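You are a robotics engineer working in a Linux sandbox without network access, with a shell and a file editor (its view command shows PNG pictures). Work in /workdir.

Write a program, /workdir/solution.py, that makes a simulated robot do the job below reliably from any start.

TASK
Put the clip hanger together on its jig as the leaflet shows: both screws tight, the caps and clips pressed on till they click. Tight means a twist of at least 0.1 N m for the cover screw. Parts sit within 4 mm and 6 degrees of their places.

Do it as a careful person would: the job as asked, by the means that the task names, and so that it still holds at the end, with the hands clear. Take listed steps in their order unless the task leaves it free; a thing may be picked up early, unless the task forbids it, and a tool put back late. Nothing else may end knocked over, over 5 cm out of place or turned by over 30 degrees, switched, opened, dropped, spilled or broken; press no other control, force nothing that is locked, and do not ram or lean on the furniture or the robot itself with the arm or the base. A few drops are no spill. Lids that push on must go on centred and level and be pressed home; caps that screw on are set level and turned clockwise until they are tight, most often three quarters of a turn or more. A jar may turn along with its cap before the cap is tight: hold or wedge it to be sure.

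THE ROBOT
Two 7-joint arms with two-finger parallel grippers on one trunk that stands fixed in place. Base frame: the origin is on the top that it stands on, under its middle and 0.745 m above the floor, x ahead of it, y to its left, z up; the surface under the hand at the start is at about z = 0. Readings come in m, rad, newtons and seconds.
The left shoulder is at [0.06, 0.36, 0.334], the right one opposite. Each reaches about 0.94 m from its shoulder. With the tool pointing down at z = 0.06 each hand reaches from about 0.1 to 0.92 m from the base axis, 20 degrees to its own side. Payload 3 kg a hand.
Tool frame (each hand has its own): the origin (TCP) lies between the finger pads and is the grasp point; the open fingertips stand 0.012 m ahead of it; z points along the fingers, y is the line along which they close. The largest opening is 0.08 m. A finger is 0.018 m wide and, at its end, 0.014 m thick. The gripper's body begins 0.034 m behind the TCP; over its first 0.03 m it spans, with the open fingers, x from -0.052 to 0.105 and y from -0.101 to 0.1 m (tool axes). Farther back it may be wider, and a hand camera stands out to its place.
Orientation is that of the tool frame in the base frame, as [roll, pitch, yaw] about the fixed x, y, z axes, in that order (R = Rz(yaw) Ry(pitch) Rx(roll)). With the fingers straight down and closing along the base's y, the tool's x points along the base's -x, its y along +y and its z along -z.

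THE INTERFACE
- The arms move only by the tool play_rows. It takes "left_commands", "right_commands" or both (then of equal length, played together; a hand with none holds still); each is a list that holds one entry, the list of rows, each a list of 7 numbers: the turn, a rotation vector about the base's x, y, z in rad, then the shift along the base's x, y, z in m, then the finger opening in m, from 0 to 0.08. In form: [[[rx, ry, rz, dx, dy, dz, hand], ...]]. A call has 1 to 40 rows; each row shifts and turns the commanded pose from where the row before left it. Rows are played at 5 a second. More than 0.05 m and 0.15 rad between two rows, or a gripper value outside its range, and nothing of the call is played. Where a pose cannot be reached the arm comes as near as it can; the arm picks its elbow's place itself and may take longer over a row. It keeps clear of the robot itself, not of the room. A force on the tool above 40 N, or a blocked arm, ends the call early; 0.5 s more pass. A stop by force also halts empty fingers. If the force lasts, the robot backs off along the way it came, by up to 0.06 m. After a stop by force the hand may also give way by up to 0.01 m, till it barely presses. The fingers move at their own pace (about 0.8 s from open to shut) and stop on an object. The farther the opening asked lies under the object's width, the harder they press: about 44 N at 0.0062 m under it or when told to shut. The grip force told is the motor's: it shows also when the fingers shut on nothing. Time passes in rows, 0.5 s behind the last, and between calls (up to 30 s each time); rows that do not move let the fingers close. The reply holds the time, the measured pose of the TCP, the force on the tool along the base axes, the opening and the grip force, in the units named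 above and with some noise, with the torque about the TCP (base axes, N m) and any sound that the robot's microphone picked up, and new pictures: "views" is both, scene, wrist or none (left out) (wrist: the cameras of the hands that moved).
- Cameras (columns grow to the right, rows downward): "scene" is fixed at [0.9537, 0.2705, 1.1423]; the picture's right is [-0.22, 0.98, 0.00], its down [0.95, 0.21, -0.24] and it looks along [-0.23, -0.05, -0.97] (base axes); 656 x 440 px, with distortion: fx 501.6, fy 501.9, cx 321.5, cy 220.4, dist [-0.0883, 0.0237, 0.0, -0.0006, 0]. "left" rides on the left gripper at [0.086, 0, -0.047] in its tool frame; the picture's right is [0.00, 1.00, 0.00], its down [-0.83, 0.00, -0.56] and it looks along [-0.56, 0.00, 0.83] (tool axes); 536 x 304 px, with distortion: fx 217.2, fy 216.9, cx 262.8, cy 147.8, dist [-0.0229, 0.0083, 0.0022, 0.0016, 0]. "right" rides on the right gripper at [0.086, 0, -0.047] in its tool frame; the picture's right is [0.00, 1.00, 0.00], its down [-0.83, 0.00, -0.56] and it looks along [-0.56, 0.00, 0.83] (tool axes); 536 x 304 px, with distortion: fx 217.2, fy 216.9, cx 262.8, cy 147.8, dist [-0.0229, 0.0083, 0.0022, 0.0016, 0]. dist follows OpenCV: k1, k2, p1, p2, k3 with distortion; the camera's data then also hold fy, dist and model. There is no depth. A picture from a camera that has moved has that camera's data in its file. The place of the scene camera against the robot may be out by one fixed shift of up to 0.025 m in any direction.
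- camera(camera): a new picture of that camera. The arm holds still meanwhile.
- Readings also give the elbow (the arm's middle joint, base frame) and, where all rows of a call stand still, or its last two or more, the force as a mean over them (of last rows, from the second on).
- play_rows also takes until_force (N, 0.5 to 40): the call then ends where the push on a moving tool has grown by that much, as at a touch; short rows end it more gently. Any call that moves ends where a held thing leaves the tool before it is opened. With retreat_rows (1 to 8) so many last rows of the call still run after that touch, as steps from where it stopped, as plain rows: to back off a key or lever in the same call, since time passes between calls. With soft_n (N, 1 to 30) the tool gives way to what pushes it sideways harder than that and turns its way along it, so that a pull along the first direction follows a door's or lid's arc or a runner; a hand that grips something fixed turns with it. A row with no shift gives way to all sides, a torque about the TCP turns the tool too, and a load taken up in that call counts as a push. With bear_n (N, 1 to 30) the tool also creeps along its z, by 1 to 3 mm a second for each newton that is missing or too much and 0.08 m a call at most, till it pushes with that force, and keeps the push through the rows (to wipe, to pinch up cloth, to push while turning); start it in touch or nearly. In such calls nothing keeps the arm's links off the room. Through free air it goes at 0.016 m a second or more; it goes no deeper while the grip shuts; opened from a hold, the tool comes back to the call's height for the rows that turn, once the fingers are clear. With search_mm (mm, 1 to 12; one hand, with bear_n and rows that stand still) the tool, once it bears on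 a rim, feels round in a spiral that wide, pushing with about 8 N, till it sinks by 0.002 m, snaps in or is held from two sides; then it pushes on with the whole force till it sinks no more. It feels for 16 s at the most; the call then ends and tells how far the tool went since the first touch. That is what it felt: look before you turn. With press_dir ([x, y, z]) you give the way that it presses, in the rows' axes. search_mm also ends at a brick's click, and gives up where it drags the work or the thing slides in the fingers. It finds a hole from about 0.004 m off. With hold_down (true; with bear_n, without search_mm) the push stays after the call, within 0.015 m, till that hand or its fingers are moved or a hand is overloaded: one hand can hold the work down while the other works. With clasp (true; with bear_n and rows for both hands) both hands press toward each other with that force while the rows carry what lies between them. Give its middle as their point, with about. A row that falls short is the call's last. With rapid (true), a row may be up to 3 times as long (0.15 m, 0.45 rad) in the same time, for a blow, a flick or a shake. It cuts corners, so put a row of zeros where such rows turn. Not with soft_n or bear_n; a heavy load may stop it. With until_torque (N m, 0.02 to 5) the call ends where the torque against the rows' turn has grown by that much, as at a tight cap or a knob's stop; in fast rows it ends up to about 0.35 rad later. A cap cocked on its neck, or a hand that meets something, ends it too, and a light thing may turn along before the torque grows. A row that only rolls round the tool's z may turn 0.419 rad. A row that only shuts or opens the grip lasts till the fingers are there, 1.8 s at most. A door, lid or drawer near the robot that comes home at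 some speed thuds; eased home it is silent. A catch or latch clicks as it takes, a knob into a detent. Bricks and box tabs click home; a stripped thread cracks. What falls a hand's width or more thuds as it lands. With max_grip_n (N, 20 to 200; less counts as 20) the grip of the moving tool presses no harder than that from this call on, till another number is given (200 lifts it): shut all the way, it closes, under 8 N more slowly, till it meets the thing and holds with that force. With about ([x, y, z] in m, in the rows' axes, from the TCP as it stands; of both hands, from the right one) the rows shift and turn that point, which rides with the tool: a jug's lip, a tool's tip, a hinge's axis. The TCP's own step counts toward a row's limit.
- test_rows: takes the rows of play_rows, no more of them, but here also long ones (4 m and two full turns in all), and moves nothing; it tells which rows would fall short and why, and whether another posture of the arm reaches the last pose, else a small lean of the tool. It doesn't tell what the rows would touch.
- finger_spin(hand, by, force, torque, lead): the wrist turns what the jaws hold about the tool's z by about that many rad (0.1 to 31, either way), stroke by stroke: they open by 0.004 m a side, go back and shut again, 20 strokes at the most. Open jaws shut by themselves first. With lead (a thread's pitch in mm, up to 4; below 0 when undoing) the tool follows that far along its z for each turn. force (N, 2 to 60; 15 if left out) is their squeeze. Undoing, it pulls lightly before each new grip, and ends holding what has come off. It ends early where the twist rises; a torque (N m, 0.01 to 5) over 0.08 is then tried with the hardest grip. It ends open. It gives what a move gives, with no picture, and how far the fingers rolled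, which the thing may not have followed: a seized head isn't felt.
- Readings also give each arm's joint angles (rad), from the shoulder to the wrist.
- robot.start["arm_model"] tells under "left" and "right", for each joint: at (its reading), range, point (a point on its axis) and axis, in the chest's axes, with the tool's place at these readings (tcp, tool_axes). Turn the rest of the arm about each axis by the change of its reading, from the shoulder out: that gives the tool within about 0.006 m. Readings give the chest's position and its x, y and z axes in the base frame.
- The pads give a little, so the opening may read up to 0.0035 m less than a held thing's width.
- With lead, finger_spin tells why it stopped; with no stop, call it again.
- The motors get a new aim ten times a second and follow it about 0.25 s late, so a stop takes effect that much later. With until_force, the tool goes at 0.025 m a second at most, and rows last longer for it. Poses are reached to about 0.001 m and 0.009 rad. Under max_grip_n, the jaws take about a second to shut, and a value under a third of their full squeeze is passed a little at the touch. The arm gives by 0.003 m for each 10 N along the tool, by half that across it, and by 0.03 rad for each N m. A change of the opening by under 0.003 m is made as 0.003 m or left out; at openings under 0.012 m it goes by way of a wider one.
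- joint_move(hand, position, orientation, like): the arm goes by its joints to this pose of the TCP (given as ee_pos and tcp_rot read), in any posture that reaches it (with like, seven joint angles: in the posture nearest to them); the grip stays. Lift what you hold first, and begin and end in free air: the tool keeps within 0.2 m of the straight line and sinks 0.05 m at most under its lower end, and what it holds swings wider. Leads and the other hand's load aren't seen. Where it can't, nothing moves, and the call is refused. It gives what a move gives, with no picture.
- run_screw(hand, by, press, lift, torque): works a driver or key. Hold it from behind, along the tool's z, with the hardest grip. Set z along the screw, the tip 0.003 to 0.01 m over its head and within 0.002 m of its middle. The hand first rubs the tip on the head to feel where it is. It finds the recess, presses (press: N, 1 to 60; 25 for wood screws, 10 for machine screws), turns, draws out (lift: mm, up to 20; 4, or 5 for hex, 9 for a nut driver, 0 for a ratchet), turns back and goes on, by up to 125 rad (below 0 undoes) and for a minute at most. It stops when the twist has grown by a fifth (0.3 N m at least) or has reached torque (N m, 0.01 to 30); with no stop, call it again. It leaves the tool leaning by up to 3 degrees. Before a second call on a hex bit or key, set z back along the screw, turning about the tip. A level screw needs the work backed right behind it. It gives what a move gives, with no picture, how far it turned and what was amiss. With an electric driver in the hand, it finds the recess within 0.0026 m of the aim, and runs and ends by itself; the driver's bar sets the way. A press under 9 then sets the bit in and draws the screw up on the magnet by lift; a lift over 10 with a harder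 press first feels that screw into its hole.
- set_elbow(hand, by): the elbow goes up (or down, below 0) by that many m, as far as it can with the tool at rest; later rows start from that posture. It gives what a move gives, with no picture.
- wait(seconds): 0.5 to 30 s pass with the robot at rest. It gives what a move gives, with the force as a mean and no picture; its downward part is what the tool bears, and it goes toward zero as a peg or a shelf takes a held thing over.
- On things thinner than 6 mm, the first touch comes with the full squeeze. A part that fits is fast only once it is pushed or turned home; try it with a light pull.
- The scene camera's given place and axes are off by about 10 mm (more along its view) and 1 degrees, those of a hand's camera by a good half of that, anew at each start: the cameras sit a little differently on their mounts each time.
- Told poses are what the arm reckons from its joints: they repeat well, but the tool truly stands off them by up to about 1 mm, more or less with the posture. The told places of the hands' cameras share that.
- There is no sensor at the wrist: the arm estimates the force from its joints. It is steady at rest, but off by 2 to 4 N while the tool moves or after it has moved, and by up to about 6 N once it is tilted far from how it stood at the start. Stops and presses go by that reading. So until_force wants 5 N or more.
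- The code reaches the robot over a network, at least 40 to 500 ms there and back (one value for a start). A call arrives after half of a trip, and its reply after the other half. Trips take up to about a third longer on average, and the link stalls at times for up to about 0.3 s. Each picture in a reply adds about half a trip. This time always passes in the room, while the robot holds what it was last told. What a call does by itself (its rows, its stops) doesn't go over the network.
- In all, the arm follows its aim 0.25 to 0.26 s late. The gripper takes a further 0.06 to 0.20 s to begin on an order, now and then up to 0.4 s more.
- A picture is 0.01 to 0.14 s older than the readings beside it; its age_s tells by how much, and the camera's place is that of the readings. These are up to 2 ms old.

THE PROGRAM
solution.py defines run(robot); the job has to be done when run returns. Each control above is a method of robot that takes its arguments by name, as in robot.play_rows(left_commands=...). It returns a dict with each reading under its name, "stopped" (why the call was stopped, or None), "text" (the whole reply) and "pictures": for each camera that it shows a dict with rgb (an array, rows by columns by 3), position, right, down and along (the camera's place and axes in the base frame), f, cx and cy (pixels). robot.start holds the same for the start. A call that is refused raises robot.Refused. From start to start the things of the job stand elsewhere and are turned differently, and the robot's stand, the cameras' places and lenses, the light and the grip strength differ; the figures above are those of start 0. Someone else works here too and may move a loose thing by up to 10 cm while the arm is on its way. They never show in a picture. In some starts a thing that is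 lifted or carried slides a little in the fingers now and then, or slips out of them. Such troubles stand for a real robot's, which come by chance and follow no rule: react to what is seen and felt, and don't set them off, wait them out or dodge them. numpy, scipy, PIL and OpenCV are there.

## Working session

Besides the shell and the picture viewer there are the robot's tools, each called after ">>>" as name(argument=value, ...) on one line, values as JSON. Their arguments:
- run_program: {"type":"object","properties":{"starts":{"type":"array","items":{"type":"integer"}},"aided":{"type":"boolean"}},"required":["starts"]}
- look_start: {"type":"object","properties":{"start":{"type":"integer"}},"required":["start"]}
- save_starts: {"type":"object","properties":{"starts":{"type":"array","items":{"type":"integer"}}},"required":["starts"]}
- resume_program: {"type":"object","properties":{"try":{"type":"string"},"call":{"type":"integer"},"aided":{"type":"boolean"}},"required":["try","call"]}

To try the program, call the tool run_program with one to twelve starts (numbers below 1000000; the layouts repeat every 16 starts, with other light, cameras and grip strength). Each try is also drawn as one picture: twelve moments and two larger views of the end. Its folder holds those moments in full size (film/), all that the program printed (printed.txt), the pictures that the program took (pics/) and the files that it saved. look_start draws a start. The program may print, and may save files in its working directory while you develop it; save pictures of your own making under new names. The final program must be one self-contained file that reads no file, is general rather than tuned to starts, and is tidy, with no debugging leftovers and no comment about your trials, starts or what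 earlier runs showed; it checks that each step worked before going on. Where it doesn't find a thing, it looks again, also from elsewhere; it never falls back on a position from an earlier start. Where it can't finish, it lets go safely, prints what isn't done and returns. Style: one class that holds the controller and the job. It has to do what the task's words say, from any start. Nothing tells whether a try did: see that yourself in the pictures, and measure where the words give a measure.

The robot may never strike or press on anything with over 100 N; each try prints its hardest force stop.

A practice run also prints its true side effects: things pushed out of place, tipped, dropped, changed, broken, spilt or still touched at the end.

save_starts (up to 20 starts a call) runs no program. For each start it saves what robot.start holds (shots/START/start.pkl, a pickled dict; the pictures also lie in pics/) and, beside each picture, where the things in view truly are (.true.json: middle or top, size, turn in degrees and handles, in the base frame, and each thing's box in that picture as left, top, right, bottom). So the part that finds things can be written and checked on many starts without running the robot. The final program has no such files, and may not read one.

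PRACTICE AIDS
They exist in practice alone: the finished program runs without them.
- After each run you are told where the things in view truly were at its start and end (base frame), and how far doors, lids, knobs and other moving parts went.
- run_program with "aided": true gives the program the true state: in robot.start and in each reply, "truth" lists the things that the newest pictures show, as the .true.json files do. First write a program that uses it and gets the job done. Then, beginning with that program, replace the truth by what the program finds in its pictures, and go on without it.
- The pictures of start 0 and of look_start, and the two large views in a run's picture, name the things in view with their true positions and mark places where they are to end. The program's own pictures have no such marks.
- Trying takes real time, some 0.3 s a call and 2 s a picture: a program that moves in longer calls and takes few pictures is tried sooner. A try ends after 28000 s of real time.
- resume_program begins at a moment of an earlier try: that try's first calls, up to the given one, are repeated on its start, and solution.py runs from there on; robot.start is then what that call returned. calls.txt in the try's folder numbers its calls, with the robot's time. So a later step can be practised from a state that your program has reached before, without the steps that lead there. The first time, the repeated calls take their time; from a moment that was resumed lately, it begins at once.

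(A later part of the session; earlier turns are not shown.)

```bash
cd /workdir && cat src/b_models.py && cat dv.py && cat harness.py
```

```text
# ---------------------------------------------------------------- the robot and the work

HANDS = ("left", "right")
OTHER = {"left": "right", "right": "left"}
DOWN = np.diag([-1.0, 1.0, -1.0, 1.0])
LENS = np.array([-86.0, 0.0, 47.0])
SIGHT = np.array([0.5624, 0.0, -0.8269])
TIP = 12.0
WIDE = 80.0
STIFFNESS = 2.4
JOINT_MARGINS = [0.15, 0.15, 0.15, 0.03, 0.15, 0.15, 0.03]
SWING = np.linspace((0, -0.08, 0, 2.8, 0, 0.35, -0.8), (0, 0.27, 0.1, 2.63, -2.7, -0.22, 1.5), 9)
PARKS = {"left": frame(430, 620, 320), "right": frame(430, -480, 320)}
CORNER = np.array([-200.0, -900.0])
BODY = np.array([(x, y, z) for x in (-30, -10, 10, 30) for y in range(-102, 103, 12) for z in (34, 95)]
                + [(x, y, z) for x in (43, 55) for y in (-15, 0, 15) for z in (43, 83)]
                + [(x, y, z) for x in (-112, -101, -90, -78) for y in (-17, -6, 6, 17) for z in (50, 85)]
                + [(x, 0, 70) for x in (-66, -54, -42)]
                + [(x, y, z) for x, y in disc(0, 0, 110) for z in (100, 160)], float)
BALL = np.array([(x, y, z) for z in (0, -0.5, -0.8, -0.97) for x, y in disc(0, 0, 2 * np.sqrt(1 - z * z))])


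def model(solids, edges=None, holds=(), colours=(), face=(), levels=(0, 0), turn=360, rods=()):
    """A thing's shape in its own frame.

    solids: convex prisms (outline, bottom, top); edges: what the cameras measure; holds: how it can be held;
    face: the outlines that have its colours from above, between the two levels; turn: its symmetry;
    rods: its round brass pieces (one end, the other end, radius).
    """
    skin = [(*point, z) for outline, low, high in solids for z in (low, high)
            for a, b in zip(outline, np.roll(outline, -1, axis=0))
            for point in np.linspace(a, b, int(norm(b - a) / 10) + 1, endpoint=False)]
    low, high = np.min(skin, axis=0), np.max(skin, axis=0)
    prisms = [np.array([(x, y, z) for x, y in outline for z in (low, high)], float) for outline, low, high in solids]
    return SimpleNamespace(prisms=prisms, edges=edges, holds=sorted(holds, key=lambda hold: hold.cost), colours=colours,
                           face=face, levels=levels, turn=turn, rods=rods, skin=np.array(skin),
                           middle=(low + high) / 2, size=norm(high - low))


def grip(x, y, z, yaws, width, slack, cost=0.0, leans=(0, -10, 10, -20, 20, -30, 30), asides=(0,), play=2,
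         base=np.eye(4), skews=((0, 0),)):
    """The holds at one place of the frame base, with the fingertips down at z or up to slack higher.

    A hold has the hand's pose in the thing's frame, the opening that it comes with, the width that it finds, give or
    take play, and the thing's pose in the hand then. Skews are turns and shifts of the open fingers that the thing
    follows as they close. Upright holds that cost under 1 suit assembly.
    """
    holds = []
    for yaw, lean, aside, rise, spare, (turn, off) in product(yaws, leans, asides, {0, slack / 2, slack}, (14, 7), skews):
        spot = base @ frame(x, y, z, yaw)
        skewed = spot @ spin(z=turn) @ shift(y=off)
        hand = shift(z=rise + 4 * np.sin(np.radians(abs(lean)))) @ spin(y=lean) @ shift(aside - 5 * np.sign(lean), 0, TIP)
        holds.append(SimpleNamespace(
            spot=skewed, pose=skewed @ hand, grasp=inv(spot @ hand), width=width, play=play,
            opening=min(width + spare + 0.65 * abs(turn) + 2 * abs(off), WIDE), suits=cost < 1 and not lean,
            cost=cost + abs(lean) / 10 + rise / 5 + 8 / spare + abs(turn) / 15 + abs(off) / 10))
    return holds


def screw_model():
    """A lying screw is moved in any grip; to stand it up, the leaning fingers take its head by their tips."""
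    holds = grip(-2.3, 0, -0.9, [0], 11, 0, leans=(0,), base=shift(z=13) @ spin(y=-29))
    for x, yaws, width, cost in ((3, [0, 180], 11, 1), (1, [30, -30, 150, -150], 14, 2), (0, [90, -90], 17, 2),
                                 (0, [60, -60, 120, -120], 17, 2.5)):
        holds += grip(x, 0, 0.5, yaws, width, 2, cost, play=8, base=inv(LYING))
    holds += grip(1.5, 0, 0.5, range(0, 360, 10), 15, 0, 6, (0,), (-7, 7), 8, inv(LYING))
    return model([(disc(0, 0, 4.4), 0, 2), (disc(0, 0, 5.6), 2, 11), (disc(0, 0, 11), 11, 15)], None, holds, turn=1)


def arm_model(side):
    def sided(outline):
        return outline if side > 0 else mirrored(outline)

    root = sided([(9, -18), (55, -20), (60, 16), (9, 18)])
    limb = sided([(55, -20), (165, -75), (182, -72), (184, -54), (60, 16)])
    outline = sided([(9, -18), (55, -20), (165, -75), (182, -72), (184, -54), (60, 16), (9, 18)])
    outward = 90 + 90 * side
    return model([(root, 0, 14), (limb, 0, 14), (disc(side * STUD[0], STUD[1], 6), 14, 33)],
                 np.vstack([rim(outline, 14, trim=5), bore(side * 24, 0, 11.5, 14, 20), bore(side * 46, 0, 5.7, 14)]),
                 grip(side * 35, -1, 4, [outward], 36, 3) + grip(side * 35, -1, 4, [outward + 180], 36, 3, 2)
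                 + [each for x, y, width, cost in ((85, -17, 33, 1), (115, -32, 31, 1), (150, -51, 29, 2))
                    for each in grip(side * x, y, 3, [-side * 28, 180 - side * 28], width, 6.5, cost)]
                 + grip(side * STUD[0], STUD[1], 16, ROUND, 6, 2, 5), ["wood", "brass"], [root, limb], (1, 13))


def hook_model():
    block = box(0, 0, 16.1, 32.4)
    path = [(0, 19), (0, 44), (4, 51.9)] + arc(0, 77.8, 23.8, np.linspace(-50, 205, 14))
    wire = [strip(a, b, 3.6) for a, b in zip(path, path[1:])]
    return model([(block, 0, 14)] + [(piece, 5.8, 9.4) for piece in wire],
                 np.vstack([rim(block, 14, 2.5, 2.5), bore(0, 0, 6.3, 14)]),
                 grip(0, 16, 3, [-90], 16, 4) + grip(0, 5, 3, [-90, 90], 16, 7, 1) + grip(0, 32, 2, [-90, 90], 3.6, 3, 4)
                 + grip(0, 0, 10, [0, 180], 32.4, 0, 5),
                 ["brass", "wire"], [block] + wire, (6, 7), rods=[((*a, 7.6), (*b, 7.6), 1.8) for a, b in zip(path, path[1:])])


def bar_model():
    """A grip suits the bar's assembly if it leaves a ridge in sight of the hand's camera."""
    holds = grip(0, -28, 2, [0, 180], 14, 3)
    for x, yaw, cost in ((-25, 0, 0.5), (25, 180, 0.5), (-50, 0, 0.9), (50, 180, 0.9)):
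        holds += grip(x, -28, 2, [yaw], 14, 3, cost) + grip(x, -28, 2, [yaw + 180], 14, 3, cost + 0.5)
    holds += [each for x in (-85, 85, -118, 118) for each in grip(x, -28, 2, [0, 180], 14, 3, abs(x) / 20)]
    half = [(137, -35), (177, -7), (177, 10), (160, 10), (130, -21)]
    pieces = [box(0, -28, 270, 14), half, mirrored(half)]
    return model([(piece, 0, 12) for piece in pieces] + [(box(x, -28, 4, 13), 12, 15) for x in RIDGES],
                 np.vstack([rim(half + mirrored(half), 12, 6, 5)]),
                 holds, ["brown"], pieces, (1, 11),
                 rods=[((x, -34, 13.2), (x, -22, 13.2), 2.1) for x in RIDGES])


LYING_AXIS = 4.3
LYING = shift(z=LYING_AXIS) @ spin(y=74) @ shift(z=-7.5)
PROPPED = shift(z=7.6) @ spin(y=29) @ shift(z=-7.5)
ROUND = range(0, 360, 30)
STUD = 166.0, -59.8
RIDGES = -100, -70, 70, 100
PLATE_TOP = 12.0
PLATE = box(0, -11, 390, 200)
BLOCKS = ([(box(x, y, 24, 6), PLATE_TOP, 16.4) for x in (-35, 35) for y in (-22, 22)]
          + [(box(x, 0, 6, 24), PLATE_TOP, 16.4) for x in (-60, 60)]
          + [(box(x, -55, 40, 40), PLATE_TOP, 16.2) for x in (-160, 160)] + [(box(0, 78, 64, 8), PLATE_TOP, 21.8)])
GUIDES = [(side * x, y) for side in (-1, 1) for x, y in ((5.5, 38), (131, -21), (115, -57))]
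BOLTS = [(side * 183, y) for side in (-1, 1) for y in (77, 30)]
FITTINGS = (BLOCKS + [(disc(x, y, 7), PLATE_TOP, 31) for x, y in GUIDES]
            + [(disc(x, y, 14), PLATE_TOP, 14) for x, y in BOLTS])
BOARD_BLOCKS = [(box(-35, 103.5, 60, 8), 8, 18), (box(-35, -83, 20, 84), 8, 17),
                (box(40, 47, 38, 10), 8, 18), (box(40, 117, 38, 10), 8, 18)]
FLAT = box(0, 0, 110, 34)
MODELS = {
    "jig": model([(PLATE, 0, PLATE_TOP)] + FITTINGS, np.vstack([rim(outline, z, trim=2.0) for outline, _, z in BLOCKS]),
                 (), ["wood"], [outline for outline, _, _ in BLOCKS], (14, 16)),
    "blocks": model(FITTINGS),
    "plate": model([(PLATE, 0, PLATE_TOP)], None, (), ["green"], [PLATE], (8, PLATE_TOP), 180),
    "board": model([(box(0, 0, 140, 295), 0, 8)] + BOARD_BLOCKS,
                   np.vstack([rim(outline, z) for outline, _, z in BOARD_BLOCKS[:2]]), (), ["wood", "brass"],
                   [box(0, 0, 140, 295)], (2, 8), 180),
    "leaflet": model([(box(0, y, 430, 9), 0, min(272, 20 + 1.73 * y)) for y in range(-4, 165, 8)]
                     + [(box(0, 180, 430, 40), 0, 10)]),
    "screwdriver": model([(disc(0, 0, 95), 0, 40), (disc(0, 0, 60), 0, 108)], None, (), ["red"],
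                         [disc(0, 0, 34)], (75, 95), 1),
    "base": model([(box(-65, 0, 180, 200), 0, 35), (disc(0, 0, 160), 0, 50), (disc(0, 0, 140), 0, 700)]),
    "yoke": model([(FLAT, 0, 4), (disc(0, 0, 5.5), 4, 15.5)] + [(disc(x, 0, 10), 4, 18) for x in (-24, 24)]
                  + [(disc(x, 0, 4.5), 4, 23) for x in (-46, 46)],
                  np.vstack([rim(FLAT, 4, trim=4)] + [bore(x, 0, 5.1, 18) for x in (-24, 24)]),
                  grip(0, 0, 0.5, [0, 180], 34, 1.2)
                  + [each for x in (-24, 24) for each in grip(x, 0, 6, [-30, 0, 30, 150, 180, 210], 10, 4, 1)],
                  ["brass"], [FLAT], (1, 4), 180),
    "hook": hook_model(),
    "right arm": arm_model(1),
    "left arm": arm_model(-1),
    "cover": model([(FLAT, 0, 5)],
                   np.vstack([rim(FLAT, 5, trim=4)] + [bore(side * x, 0, diameter, 5) for side in (-1, 1)
                                                       for x, diameter in ((24, 6.6), (46, 5.8))]),
                   grip(0, 0, 0.5, [0, 180], 34, 1.5)
                   + [each for x in (-20, 20, -40, 40) for each in grip(x, 0, 0.5, [0, 180], 34, 2.5, 1 + abs(x) / 20)],
                   ["brass"], [FLAT], (1, 4), 180),
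    "screw": screw_model(),
    "bar": bar_model(),
    "cap": model([(disc(0, 0, 16), 0, 13), (disc(0, 0, 12.8), 13, 15.5)],
                 bore(0, 0, 12.8, 15, 24) * [1, 1, 1, -1, -1, 1, 1, 1, 1],
                 grip(0, 0, 5, ROUND, 16, 3) + grip(0, 0, 5, range(0, 360, 10), 16, 0, 5, (0,), (-6, 6)),
                 ["brass"], [disc(0, 0, 16)], (3, 11), 1),
    "clip": model([(box(0, -10, 24, 61.5), 0, 14)], rim(box(0, -10, 24, 61.5), 14, 3, 2.5),
                  grip(0, -10, 5, [0, 180], 61.5, 3) + grip(0, -10, 4, [90, -90], 24, 4, 1)
                  + grip(0, -10, 4, [90, -90], 24, 0, 4, skews=list(product((-50, -40, -25, 25, 40, 50), (0, -7, 7)))),
                  (), [box(0, -10, 24, 61.5)], (0, 14))}

PANELS = ([(-94, 35), (30, 15), (44, 64), (-80, 84)], box(126.5, 49, 115, 58),
          [(-197, 216), (-114, 202), (-105, 235), (-187, 248)], [(-196, 32), (-115, 18), (-106, 49), (-188, 64)],
          box(-100, 120, 200, 46), [(5, 120), (87, 106), (96, 139), (14, 152)], box(0, 204, 200, 41),
          [(106, 120), (187, 106), (197, 139), (115, 152)], [(106, 207), (188, 193), (197, 226), (115, 239)])
PARTS = ["cover", "yoke", "right arm", "left arm", "bar", "hook", "cap", "cap", "clip", "clip", "screw", "screw"]
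SURE = {"clip": 0.66, "screw": 0.5, "hook": 0.4, "cap": 0.5}
NEAR = {"bar": 220, "left arm": 160, "right arm": 160, "screw": 100, "cap": 110, "clip": 120}
ACROSS = {"clip": 0, "bar": 90}
LEVEL = 5, 5, 0.01, 0.01, 0.01, 5
FREE = 5, 5, 5, 8, 8, 5
import pickle,glob,sys,time,os
exec(open('/workdir/sol.py').read())
exec('import pickle as _pk\ndef P'+open('/workdir/harness.py').read().split('def P',1)[1].split('_s=spot')[0])
def rundir(r):
    r=str(r)
    if '_' in r: a,b=r.split('_'); return glob.glob(f'/workdir/runs/{int(a):03d}_start{b}')[0]
    return sorted(glob.glob(f'/workdir/runs/{int(r):03d}_*'))[0]
def lv(f,mount=None):
    d=pickle.load(open(f,'rb')); v=SimpleNamespace(**d); v.raw=v.rgb; v.rgb=v.rgb.astype(np.float32); v.clear=v.clear.astype(np.float32); v.maps=colours(v.rgb,v.cast); v.name=f.split('view_')[-1][:-4]
    if mount: v.pose=v.told@mount[v.camera]
    return v
def views(r,pat='*',cal=True):
    d=rundir(r); m=pickle.load(open(d+'/cal.pkl','rb'))[1] if cal and os.path.exists(d+'/cal.pkl') else None
    return [lv(f,m) for f in sorted(glob.glob(f'{d}/view_{pat}.pkl'))]
def seen(r): return pickle.load(open(rundir(r)+'/seen.pkl','rb'))
def jigof(r): return pickle.load(open(rundir(r)+'/cal.pkl','rb'))[0]
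TH=Assembler.thing
def state(r,name):
    a=Assembler.__new__(Assembler); vars(a).update(pickle.load(open(rundir(r)+f'/state_{name}.pkl','rb'))[2])
    for t in a.things: t.model=MODELS[t.kind]; t.unseen=0
    a.misses=[]; a.flipped=False
    return a
SURVEYS=['8_16','8_18','9_19','9_23','9_25','9_27','9_29']
def label(im,t): 
    im=np.ascontiguousarray(np.clip(im,0,255).astype(np.uint8)); cv2.putText(im,str(t),(3,14),0,0.45,(255,0,255),1); return im
def draw(v,kind,T,sc=1,col=(255,0,255),im=None,edges=None):
    if im is None: im=cv2.resize(v.raw,None,fx=sc,fy=sc,interpolation=cv2.INTER_CUBIC)
    for p in project(v,apply(T,((MODELS[kind].edges if MODELS[kind].edges is not None else silhouette(v,MODELS[kind],T)) if edges is None else edges)[:,:3])): cv2.circle(im,tuple(np.int32(np.clip(((p+.5)*sc-.5)*8,-1e6,1e6))),4,col,-1,cv2.LINE_AA,3)
    return im
def crop(v,im,point,w,h,sc=1):
    c=(project(v,np.array(point,float)[None])[0]+.5)*sc
    return cv2.warpAffine(im,np.float32([[1,0,round(w/2-c[0])],[0,1,round(h/2-c[1])]]),(w,h))
def sheet(f,ims,cols,sc=1):
    ims=[cv2.resize(np.clip(i,0,255).astype(np.uint8),None,fx=sc,fy=sc,interpolation=cv2.INTER_CUBIC if sc>=1 else cv2.INTER_AREA) for i in ims]
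    h=max(i.shape[0] for i in ims);w=max(i.shape[1] for i in ims);W=np.zeros((-(-len(ims)//cols)*h,cols*w,3),np.uint8)
    for k,i in enumerate(ims): W[k//cols*h:k//cols*h+i.shape[0],k%cols*w:k%cols*w+i.shape[1]]=i
    cv2.imwrite(f,W[:,:,::-1])
if __name__=='__main__' and sys.argv[0].endswith('dv.py'):
    r=sys.argv[1]; cols=int(sys.argv[2]); sc=float(sys.argv[3])
    vs=[v for q in r.split(',') for p in sys.argv[4:] for v in views(q,p)]
    sheet('/workdir/v/a.png',[label(v.raw.copy(),v.name) for v in vs],cols,sc)
def rebuild(r,v,st='prep'):
    a=state(r,st); a.things=[TH(k,T) for k,T,f in v.things]
    for t,(k,T,f) in zip(a.things,v.things): t.fitted=f
    a.jig=[t for t in a.things if t.kind=='jig'][0]; a.held=dict.fromkeys(HANDS); a.reply={'truth':v.truth}
    for h,(k,T) in v.held.items(): a.held[h]=SimpleNamespace(thing=min((t for t in a.things if t.kind==k and not t.fitted),key=lambda t:norm(t.pose[:3,3]-v.hand[:3,3])),pose=T,width=v.width)
    return a
def at(r,call): return [v for v in (lv(f) for f in sorted(glob.glob(rundir(r)+'/view_*.pkl')) if pickle.load(open(f,'rb'))['call']==call)][0]
def L(*a): pass
import pickle as _pk, base64 as _b64, zlib as _zl, sys as _sys, traceback as _tb
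_n=[0]; _tag=['']; _calls=[0]; _seen={}
_view=Assembler.view
def _who():
    f=_sys._getframe(2)
    while f and f.f_code.co_name in('snap','play','move','look','look_on_jig','<listcomp>','_logged','w'): f=f.f_back
    return f.f_code.co_name.replace('_','')
def _logged(self,camera,picture):
    v=_view(self,camera,picture); _n[0]+=1
    d=dict(vars(v)); d['rgb']=picture['rgb']; d['maps']=None; d['clear']=d['clear'].astype(np.uint8); d['truth']=self.reply.get('truth'); d['time']=self.reply.get('time_s'); d['call']=_calls[0]
    d['things']=[(t.kind,t.pose.copy(),t.fitted) for t in self.things]; d['held']={h:(x.thing.kind,x.pose.copy()) for h,x in self.held.items() if x}
    _pk.dump(d,open(f'view_{_n[0]:03d}_{_who()}{_tag[0]}.pkl','wb')); v.number=_n[0]
    return v
Assembler.view=_logged
_call=Assembler.call
_log=open('log.txt','w') if 'DV' not in globals() else None
def L(*a): print(*a,file=_log,flush=True)
def _counted(self,control,**k):
    r=_call(self,control,**k); _calls[0]+=1
    h=k.get('hand') or ('left' if 'left_commands' in k else 'right')
    o=' '.join(f'{x[:7]}={S(y)}' for x,y in k.items() if 'commands' not in x and x not in('hand','position','orientation'))
    odd={x:y for x,y in r.items() if not (control=='set_elbow' and 'out of reach' in x) and not x.startswith(('left_','right_','chest','stopped in')) and 'joints allow' not in x and x not in('text','pictures','truth','time_s','stopped','stops so far') and not x.startswith('hardest')}
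    L('   #%d %.0fs %s %s %s'%(_calls[0],r['time_s'],_who(),h[0],'' if control=='play_rows' else control),o or '',P(self.hand(h)),'w%.1f'%self.width(h),'F',np.round(r[h+'_contact_force'],0),str(np.round(r[h+'_joint angles'],2)) if self.flipped or control=='joint_move' else 'q%.1f/%d'%(r[h+'_joint angles'][2],1000*r[h+'_elbow'][2]),(r['stopped'] or '').replace('the force on the tool changed by as much as was asked','TOUCH').replace('it sank and bears again, or is held from two sides','SANK').split('; the commanded')[0].replace('stopped in ',''),odd or '')
    return r
Assembler.call=_counted
np.set_printoptions(suppress=True)
def P(T): return 'None' if T is None else '(%.1f %.1f %.1f y%.1f t%.1f)'%(*T[:3,3],yaw_of(T),tilt_of(T))
_KIND={'pinned yoke':('yoke',(0,0,11.5)),'brass hook':('hook',(0,43.5,7)),'left hanger arm':('left arm',(-96.5,-28.5,16.5)),'right hanger arm':('right arm',(96.5,-28.5,16.5)),
 'yoke cover':('cover',(0,0,2.5)),'cranked trouser bar':('bar',(0,-12.5,7.5)),'cover screw':('screw',(0,0,7.5)),'domed cap':('cap',(0,0,8)),'trouser clip':('clip',(0,-10,7)),
 'fittings board':('board',(0,0,9)),'leaflet':('leaflet',(0,96,132.5)),'stubby screwdriver':('screwdriver',None)}
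def true_things(truth):
    if isinstance(truth,dict): truth=truth['things']
    out=[]
    for t in truth or []:
        if t['name'] not in _KIND: continue
        k,c=_KIND[t['name']]; p=1000*np.array(t['centre'])
        T=frame(p[0],p[1],0) if c is None else frame(*p,t['yaw'])@shift(*-np.array(c))
        out.append((k,T,p,t))
    return out
def ERR(a,kind,pose):
    c=apply(pose,_KIND2[kind]); o=[x for x in true_things(a.reply.get('truth')) if x[0]==kind]
    if not o: return ''
    k,T,p,t=min(o,key=lambda x:norm(x[2]-c)); turn=MODELS[kind].turn
    return 'err %s yaw %.1f tilt %s'%((c-p).round(1),(yaw_of(pose)-t['yaw']+turn/2)%turn-turn/2,t['tilt'])
_KIND2={k:c or (0,0,52) for k,c in _KIND.values()}
def save(a,name):
    d={k:v for k,v in vars(a).items() if k not in('robot','reply')}; ms=[t.model for t in a.things]
    for t in a.things: t.model=None
    _pk.dump((_calls[0],_n[0],d),open(f'state_{name}.pkl','wb')); L('STATE',name,_calls[0])
    for t,m in zip(a.things,ms): t.model=m
def restore(robot):
    a=Assembler.__new__(Assembler); _calls[0],_n[0],d=_pk.loads(_zl.decompress(_b64.b64decode(_STATE))); vars(a).update(d); a.robot=robot; a.reply=robot.start
    for t in a.things: t.model=MODELS[t.kind]; t.unseen=getattr(t,'unseen',0)
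    a.misses=getattr(a,'misses',[]); a.flipped=False
    return a
def trace(name,show=None,owner=None):
    f=getattr(Assembler,name)
    def w(self,*x,**k):
        r=f(self,*x,**k); L(name,*(S(y) for y in x),'->',S(r),show(self,r,*x) if show else ''); return r
    setattr(Assembler,name,w)
def S(y):
    if isinstance(y,np.ndarray): return P(y) if y.shape==(4,4) else str(y.round(1)) if y.size<8 else 'arr'
    if isinstance(y,(list,tuple)): return '['+' '.join(S(z) for z in y[:6])+']'
    if isinstance(y,SimpleNamespace): return y.kind+P(y.pose) if hasattr(y,'kind') else 'v%s'%y.number if hasattr(y,'number') else '{'+' '.join(k+'='+S(v) for k,v in vars(y).items() if k not in('grasp','grip','play','suits','width'))+'}'
    return '%.2f'%y if isinstance(y,(float,np.floating)) else str(y)
def TX(r): return ' | '.join(l for l in r['text'].split('\n') if not l.startswith(('right_','chest','left_joint','left_elbow','left_ee','left_tcp','truth')))
def TR(a,name):
    t=a.reply.get('truth') or []
    if isinstance(t,dict): t=t['things']
    return [x for x in t if x['name']==name]
_s=spot
def spot(views,kind,*x):
    r=_s(views,kind,*x); L('  spot',kind,'%.2f'%r[0],P(r[1])); return r
_f=fit
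def fit(layers,pose,spread,reaches):
    r=_f(layers,pose,spread,reaches)
    if reaches[-1]==1.5: L('  fit',_who(),[len(l[2]) for l in layers],'%.2f'%r[1],gap(np.eye(4),inv(pose)@r[0]).round(2))
    return r
trace('measure',lambda a,r,t,p,v:ERR(a,t.kind,r[1]))
for _x in('inspect','pick','find_again','put_down','lower','feel','aim_at','insert','take','seek'): trace(_x)
trace('check',lambda a,r,h,t,s:t.kind+str(gap(np.eye(4),inv(s)@t.pose).round(1)))
```

```bash
cd /workdir && cat src/a_geometry.py src/c_camera.py src/g_survey.py src/j_job.py
```

```text
"""Puts the clip hanger together on its jig.

Lengths are in mm, angles in degrees and poses are 4 x 4 matrices in the base frame. The jig's frame has its
origin on the table under the middle of the yoke's nest, x along the yoke and y toward the hook.
"""
from contextlib import suppress
from itertools import chain, islice, product
from types import SimpleNamespace

import cv2
import numpy as np
from scipy import ndimage
from scipy.optimize import least_squares
from scipy.spatial import cKDTree
from scipy.spatial.transform import Rotation

inv = np.linalg.inv
norm = np.linalg.norm


# ---------------------------------------------------------------- geometry

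def shift(x=0.0, y=0.0, z=0.0):
    matrix = np.eye(4)
    matrix[:3, 3] = x, y, z
    return matrix


def spin(x=0.0, y=0.0, z=0.0):
    """The turn by a rotation vector."""
    matrix = np.eye(4)
    matrix[:3, :3] = cv2.Rodrigues(np.radians([x, y, z], dtype=float))[0]
    return matrix


def frame(x=0.0, y=0.0, z=0.0, yaw=0.0):
    return shift(x, y, z) @ spin(z=yaw)


def turn_of(pose):
    return Rotation.from_matrix(pose[:3, :3]).as_rotvec(degrees=True)


def yaw_of(pose):
    return np.degrees(np.arctan2(pose[1, 0] - pose[0, 1], pose[0, 0] + pose[1, 1]))


def tilt_of(pose):
    return np.degrees(np.arccos(np.clip(pose[2, 2], -1, 1)))


def level(pose):
    return frame(*pose[:3, 3], yaw_of(pose))


def wrap(angle):
    return (angle + 180) % 360 - 180


def apply(pose, points):
    return np.asarray(points, float) @ pose[:3, :3].T + pose[:3, 3]


def unit(vectors):
    return vectors / np.maximum(norm(vectors, axis=-1, keepdims=True), 1e-9)


def nudge(pose, step):
    """The pose shifted by step[:3] and turned about its origin by step[3:], both along the base's axes."""
    moved = spin(*step[3:6]) @ pose
    moved[:3, 3] = pose[:3, 3] + step[:3]
    return moved


def gap(start, end):
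    """The step by which nudge takes start to end."""
    return np.r_[end[:3, 3] - start[:3, 3], turn_of(end @ inv(start))]


def drift(points, pose, other):
    """How far sideways the points of a thing lie apart in two of its poses, at the most."""
    return norm((apply(pose, points) - apply(other, points))[:, :2], axis=1).max()


def best_of(trials):
    """Of tuples that begin with a score, the one with the highest."""
    return max(trials, key=lambda trial: trial[0])


def box(x, y, length, width):
    return [(x + sx * length / 2, y + sy * width / 2) for sx, sy in ((-1, -1), (1, -1), (1, 1), (-1, 1))]


def arc(x, y, radius, angles):
    return [(x + radius * np.cos(a), y + radius * np.sin(a)) for a in np.radians(angles)]


def disc(x, y, diameter):
    return arc(x, y, diameter / 2, np.arange(0, 360, 20))


def mirrored(outline):
    return [(-x, y) for x, y in outline[::-1]]


def strip(a, b, width):
    """The outline of a straight piece from a to b."""
    a, b = np.array(a, float), np.array(b, float)
    side = unit(b - a)[::-1] * [width / 2, -width / 2]
    return [a + side, b + side, b - side, a - side]


def rim(outline, z, step=4.0, trim=3.0):
    """Edge samples (point, outward normal, tangent) along a counter-clockwise outline, clear of its corners."""
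    corners = np.array(outline, float)
    samples = []
    for a, b in zip(corners, np.roll(corners, -1, axis=0)):
        length, along = norm(b - a), unit(b - a)
        count = max(1, round((length - 2 * trim) / step))
        for s in length / 2 + (np.arange(count) - (count - 1) / 2) * (length - 2 * trim) / count:
            samples.append([*(a + s * along), z, along[1], -along[0], 0, *along, 0])
    return np.array(samples)


def bore(x, y, diameter, z, count=14):
    """Edge samples round a hole; their normals point into it."""
    return np.array([[x + c * diameter / 2, y + s * diameter / 2, z, -c, -s, 0, -s, c, 0]
                     for c, s in arc(0, 0, 1, np.arange(count) * 360 / count)])


def carried(pose, edges):
    """Edge samples as they lie in the frame in which their thing has this pose."""
    return np.c_[apply(pose, edges[:, :3]), edges[:, 3:6] @ pose[:3, :3].T, edges[:, 6:] @ pose[:3, :3].T]


# ---------------------------------------------------------------- pictures

def project(view, points):
    """Pixels of points in the base frame; points behind the camera land far outside the picture."""
    local = (points - view.pose[:3, 3]) @ view.pose[:3, :3]
    depth = np.maximum(local[..., 2], 1.0)
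    flat = local[..., :2] / depth[..., None]
    inner = flat / np.maximum(norm(flat, axis=-1, keepdims=True) / 1.5, 1)
    x, y = inner[..., 0], inner[..., 1]
    k1, k2, p1, p2, k3 = view.lens
    r = x * x + y * y
    scale = r * (k1 + r * (k2 + r * k3))
    bend = x * scale + 2 * p1 * x * y + p2 * (r + 2 * x * x), y * scale + p1 * (r + 2 * y * y) + 2 * p2 * x * y
    pixels = (flat + np.stack(bend, -1)) * view.matrix.diagonal()[:2] + view.matrix[:2, 2]
    return np.where(local[..., 2:] > 1.0, pixels, -1e4)


def shadow(view, prism):
    """The outline in the picture of that part of a convex body which lies in front of the camera."""
    depth = (prism - view.pose[:3, 3]) @ view.pose[:3, 2] - 5
    front, back = np.flatnonzero(depth > 0), np.flatnonzero(depth <= 0)
    cuts = [prism[a] + (prism[b] - prism[a]) * depth[a] / (depth[a] - depth[b]) for a in front for b in back]
    if not len(front):
        return np.full((1, 1, 2), -999, np.int32)
    return cv2.convexHull(project(view, np.vstack([prism[front]] + cuts)).round().astype(np.int32))


def ground(view, pixels, z):
    """Where the rays through pixels meet the level plane at height z."""
    flat = cv2.undistortPoints(np.asarray(pixels, float).reshape(-1, 1, 2), view.matrix, view.lens)[:, 0]
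    rays = np.c_[flat, np.ones(len(flat))] @ view.pose[:3, :3].T
    return view.pose[:3, 3] + rays * ((z - view.pose[2, 3]) / np.minimum(rays[:, 2:], -1e-3))


def sample(image, pixels, smooth=cv2.INTER_LINEAR):
    """The image's values at an array of pixels of any shape; zero outside the image."""
    pixels = np.asarray(pixels, np.float32)
    values = cv2.remap(image, pixels.reshape(-1, pixels.shape[-2], 2), None, smooth)
    return values.reshape(pixels.shape[:-1] + image.shape[2:])


def ramp(values, low, high):
    return np.clip((values - low) / (high - low), 0, 1)

    # ------------------------------------------------------------ finding things

    def park(self, hand):
        if norm(gap(self.aim[hand], PARKS[hand])[:3]) > 30:
            self.travel(hand, PARKS[hand])

    def look(self, hand, point, distance, yaw, pitch=20.0):
        """A list with the hand's view of the point; it is empty if the point can't be looked at."""
        self.park(OTHER[hand])
        if not self.held[hand]:
            self.opening[hand] = WIDE
        pose = self.viewpoint(hand, point, distance, yaw, pitch)
        if pose is None:
            return []
        self.travel(hand, pose)
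        return [self.snap(hand)]

    def look_on_jig(self, hand, x, y, distance, yaw=0.0, pitch=20.0, z=PLATE_TOP):
        return self.look(hand, apply(self.jig.pose, (x, y, z)), distance, yaw_of(self.jig.pose) - 90 + yaw, pitch)

    @staticmethod
    def spot_jig(view, rough, turns=(0,)):
        """The jig's pose in a view, after its score; an uncalibrated camera may put it above or under the table."""
        yaws = [yaw_of(rough) + turn + change for turn in turns for change in range(-4, 5, 2)]
        return best_of([spot_colour([view], "jig", rough[:2, 3], 40, z, 2.0, yaws) for z in range(-36, 37, 6)])

    def find_jig(self):
        """Finds the jig by its green plate, and which way it faces by its blocks; returns the views taken."""
        _, plate = best_of([spot_colour([self.view(camera, picture)], "plate", (550, 0), 600, 0, 3.0)
                            for camera, picture in self.reply["pictures"].items()])
        for x, y in [plate[:2, 3]] + [(x, y) for y in (100, 400, -150) for x in (650, 400)]:
            for view in self.look("left", (x, y, 0), 370, 0, 25):
                _, plate = spot_colour([view], "plate", (x, y), 300, 0, 3.0)
                score, pose = self.spot_jig(view, plate, (0, 180))
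                if score > 0.4:
                    self.jig = self.thing("jig", frame(*pose[:2, 3], 0, yaw_of(pose)))
                    self.things.append(self.jig)
                    return [view]
        raise RuntimeError("the jig was not found")

    def note_tall_things(self, views):
        """Notes where the leaflet and the screwdriver stand, so that the hands can go low."""
        self.things = [thing for thing in self.things if thing.kind not in ("leaflet", "screwdriver")]
        for view in views:
            view.pose = view.told @ self.mount[view.camera]
        score, pose = find_leaflet([masked(view, [self.jig], 15) for view in views], self.jig.pose)
        if score > 0.1:
            self.things.append(self.thing("leaflet", pose))
        score, pose = best_of([spot([view], "screwdriver", view.pose[:2, 3], 450, 0) for view in views])
        if score > 0.33:
            self.things.append(self.thing("screwdriver", pose))
        self.ceiling = 0.0

    def calibrate(self, hand):
        """Measures how the hand's camera sits on its mount, from pictures of the jig."""
        if hand == "left":
            plan = [(0, 0, 230, 0, 30), (110, -20, 150, 0, 20), (-110, -20, 150, 0, 20), (-60, 0, 170, -80, 30),
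                    (0, 0, 170, -170, 5), (60, 0, 170, 80, 0), (0, 0, 120, -10, 0)]
        else:
            plan = [(-70, 0, 230, 0, 10), (-130, -20, 150, 0, 10), (20, 0, 150, 0, 10), (-70, 0, 170, -60, 0),
                    (-70, 0, 170, 100, 25), (-70, 0, 170, 190, 25), (-50, 0, 130, 40, 0)]
        for turn in (0, 20, -20):
            views = [view for x, y, distance, yaw, pitch in plan
                     for view in self.look_on_jig(hand, x, y, distance, yaw + turn, pitch)]
            guesses = [self.spot_jig(view, self.jig.pose)[1] for view in views]
            mount, pose, error = calibrate(views, guesses, self.jig.pose)
            if error < 0.6:
                self.mount[hand] = mount
                return pose
        raise RuntimeError(f"the {hand} camera could not be calibrated")

    def prepare(self):
        """Finds the jig, calibrates the cameras and finds all that lies round the jig."""
        views = self.find_jig()
        for hand, side in zip(HANDS, (1, -1)):
            views += self.look_on_jig(hand, side * 420, 100, 370, 0, 25)
            views += self.look_on_jig(hand, side * 120, 250, 350, 180, 10, z=80)
        self.note_tall_things(views)
        self.calibrate("right")
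        self.jig.pose = self.calibrate("left")
        self.note_tall_things(views)
        self.survey()

    def hide_others(self, view, kind, thing=None, work=True):
        """The view without the known things that could be taken for a part of this kind, the work included or not."""
        grounds = [] if "wood" in MODELS[kind].colours else ["board"]
        others = [other for other in self.things if other is not thing and other.kind not in grounds + ["jig"]
                  and (work or not other.fitted or other.kind == kind)]
        if kind in ("board", "left arm", "right arm"):
            return masked(masked(view, others, 2), [SimpleNamespace(pose=self.jig.pose, model=MODELS["blocks"])], 2)
        if kind in ("screw", "clip"):
            return masked(masked(view, others, 6), [SimpleNamespace(pose=self.jig.pose, model=MODELS["blocks"])], 3)
        return masked(view, others, 2)

    def floors(self, kind, pose, doubt=0.0):
        """The heights on which a part may lie there: those of the table, the board, the jig's plate or the work."""
        points = np.vstack([apply(pose, MODELS[kind].skin) + (x, y, 0) for x, y in arc(0, 0, doubt, range(0, 360, 90))])
        heights = self.height_at(self.heights([thing for thing in self.things if thing.kind in ("jig", "board")]), points)
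        floors = {0.0 if height < 4 else 8.0 if height < 10 or 16.9 < height < 19 else PLATE_TOP for height in heights}
        floors |= set(self.height_at(self.heights([thing for thing in self.things if thing.fitted]), points).round()) - {0}
        return sorted(floors | {18.0} if 8 in floors and kind in ("cover", "yoke") else floors)

    def seek(self, views, kind, centre, reach, thing=None, work=True):
        """The rough pose of the thing, or of another part of its kind than those known, or None."""
        views = [self.hide_others(view, kind, thing, work) for view in views]
        if not views:
            return None
        score, pose = spot(views, kind, centre, reach, 0 if thing is None else min(thing.pose[2, 3], 18 if work else 45))
        if kind != "board":
            middle = apply(pose, MODELS[kind].middle)
            score, pose = best_of([spot(views, kind, middle, 15, floor) for floor in self.floors(kind, pose)])
        return pose if score > SURE.get(kind, 0.52) else None

    def note_board(self, views):
        pose = self.seek(views, "board", self.jig.pose[:2, 3], 620)
        if pose is not None:
            views = [view for view in views if norm(view.pose[:2, 3] - pose[:2, 3]) < 260]
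            poses = [pose @ spin(z=turn + change) for turn in (0, 180) for change in (-1.5, 0, 1.5)]
            pose = search(views, MODELS["board"].edges, poses, 6, 1.0)
            self.things.append(self.thing("board", refine(views, "board", pose, LEVEL)[0]))

    def note_parts(self, views):
        for index, kind in enumerate(PARTS):
            if sum(thing.kind == kind for thing in self.things) > PARTS[:index].count(kind):
                continue
            pose = self.seek(views, kind, self.jig.pose[:2, 3], 620)
            if pose is not None:
                self.things.append(self.thing(kind, pose))
        plates = sorted((thing for thing in self.things if thing.kind in ("cover", "yoke") and not thing.fitted),
                        key=lambda thing: darkness(views, thing.pose))
        if len(plates) == 2:
            for thing, kind in zip(plates, ("yoke", "cover")):
                thing.kind, thing.model = kind, MODELS[kind]

    def survey(self):
        """Looks the table over, from other sides if need be, till every loose part is found."""
        for shifted, yaw in ((0, 0), (70, 50), (-70, -50)):
            views = [view for hand, side in zip(HANDS, (1, -1))
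                     for x, y in ((140, -140), (140, 70), (140, 280), (430, 280), (430, 70), (430, -140))
                     for view in self.look_on_jig(hand, side * x + shifted, y + shifted / 2, 270, yaw, z=0)]
            self.things = [thing for thing in self.things if thing.fitted or thing.kind not in PARTS + ["board"]]
            self.note_board(views)
            self.note_parts(views)
            if sum(thing.kind in PARTS for thing in self.things) == len(PARTS):
                return

    # ------------------------------------------------------------ the job

    def studs(self):
        """Where the studs of the hanger's arms stand, by the side that they are on."""
        return {side: apply(self.part(kind).pose, (side * STUD[0], STUD[1], 14))
                for side, kind in ((1, "right arm"), (-1, "left arm"))}

    def place_of(self, kind, side):
        """The pose in which a part comes to rest on the work, before it is screwed or pressed home."""
        if kind == "yoke":
            return self.jig.pose @ shift(z=PLATE_TOP)
        if kind == "cap":
            return shift(*self.studs()[side][:2], 44)
        if kind == "clip":
            return level(self.part("bar").pose) @ shift(side * 85, -27, 2)
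        if kind == "bar":
            right, left = self.studs().values()
            return frame(*(right + left) / 2, np.degrees(np.arctan2(*(right - left)[1::-1])))
        yoke, facing = self.part("yoke").pose, yaw_of(self.jig.pose)
        middle = frame(*yoke[:2, 3], 0, facing + wrap(2 * (yaw_of(yoke) - facing)) / 2)
        return middle @ {"cover": shift(z=30), "screw": shift(side * 24, 0, 29.2)}.get(kind, shift(z=16))

    def fit_part(self, kind, side, depth):
        """Takes a part, fits it and makes sure that it sits; if not, takes it again."""
        finish = {"screw": self.run_down, "cap": self.snap_on, "clip": self.snap_on}.get(kind, self.leave)
        for _ in range(7):
            place = self.place_of(kind, side)
            seats = [place @ spin(z=yaw) for yaw in range(0, 360, max(MODELS[kind].turn, 30))]
            with suppress(InterruptedError):
                hand, seat = self.take(kind, seats)
                thing, self.heard = self.held[hand].thing, ""
                if self.insert(hand, seat, depth) and finish(hand, thing, seat):
                    return
                if self.held[hand]:
                    self.ferry(hand, seats)
        raise RuntimeError(f"the {kind} could not be fitted")

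    def tighten_screws(self):
        for screw in self.work():
            if screw.kind == "screw":
                self.tighten(self.nearest(screw.pose), screw)
        self.review(self.nearest(self.jig.pose), apply(self.jig.pose, (0, -60, 30)))

    def secure_caps(self):
        caps = [thing for thing in self.work() if thing.kind == "cap"]
        if not any(all([self.is_home(cap) for cap in caps]) for _ in range(4)):
            raise RuntimeError("a cap does not stay on")

    def withdraw(self):
        """Lays down whatever is still held and takes both hands away from the work."""
        for hand in HANDS:
            with suppress(InterruptedError, RuntimeError):
                if self.held[hand]:
                    self.ferry(hand, [self.jig.pose])
            with suppress(InterruptedError):
                if self.held[hand]:
                    self.lower(hand, shift(z=-self.hand(hand)[2, 3]) @ self.hand(hand), 0)
                    self.let_go(hand)
            self.park(hand)

    def assemble(self):
        """Goes through the leaflet's steps; a part is given by its kind, its side and the depth of its guides."""
        steps = [("yoke", self.fit_part, "yoke", 0, 5),
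                 ("hook", self.fit_part, "hook", 0, 12),
                 ("right arm", self.fit_part, "right arm", 1, 19),
                 ("left arm", self.fit_part, "left arm", -1, 19),
                 ("cover", self.fit_part, "cover", 0, 5),
                 ("right screw", self.fit_part, "screw", 1, 6),
                 ("left screw", self.fit_part, "screw", -1, 6),
                 ("tightening the screws", self.tighten_screws),
                 ("bar", self.fit_part, "bar", 0, 19),
                 ("right cap", self.fit_part, "cap", 1, 5),
                 ("left cap", self.fit_part, "cap", -1, 5),
                 ("pressing the caps home", self.secure_caps),
                 ("right clip", self.fit_part, "clip", 1, 10),
                 ("left clip", self.fit_part, "clip", -1, 10),
                 ("checking the caps", self.secure_caps)]
        try:
            self.prepare()
            while steps:
                _, step, *arguments = steps[0]
                step(*arguments)
                steps.pop(0)
        except (RuntimeError, self.robot.Refused) as error:
            print(f"Stopped: {error}. Not done: {', '.join(name for name, *_ in steps)}.")
        else:
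            print("The clip hanger is put together.")
        self.withdraw()


def run(robot):
    Assembler(robot).assemble()
```

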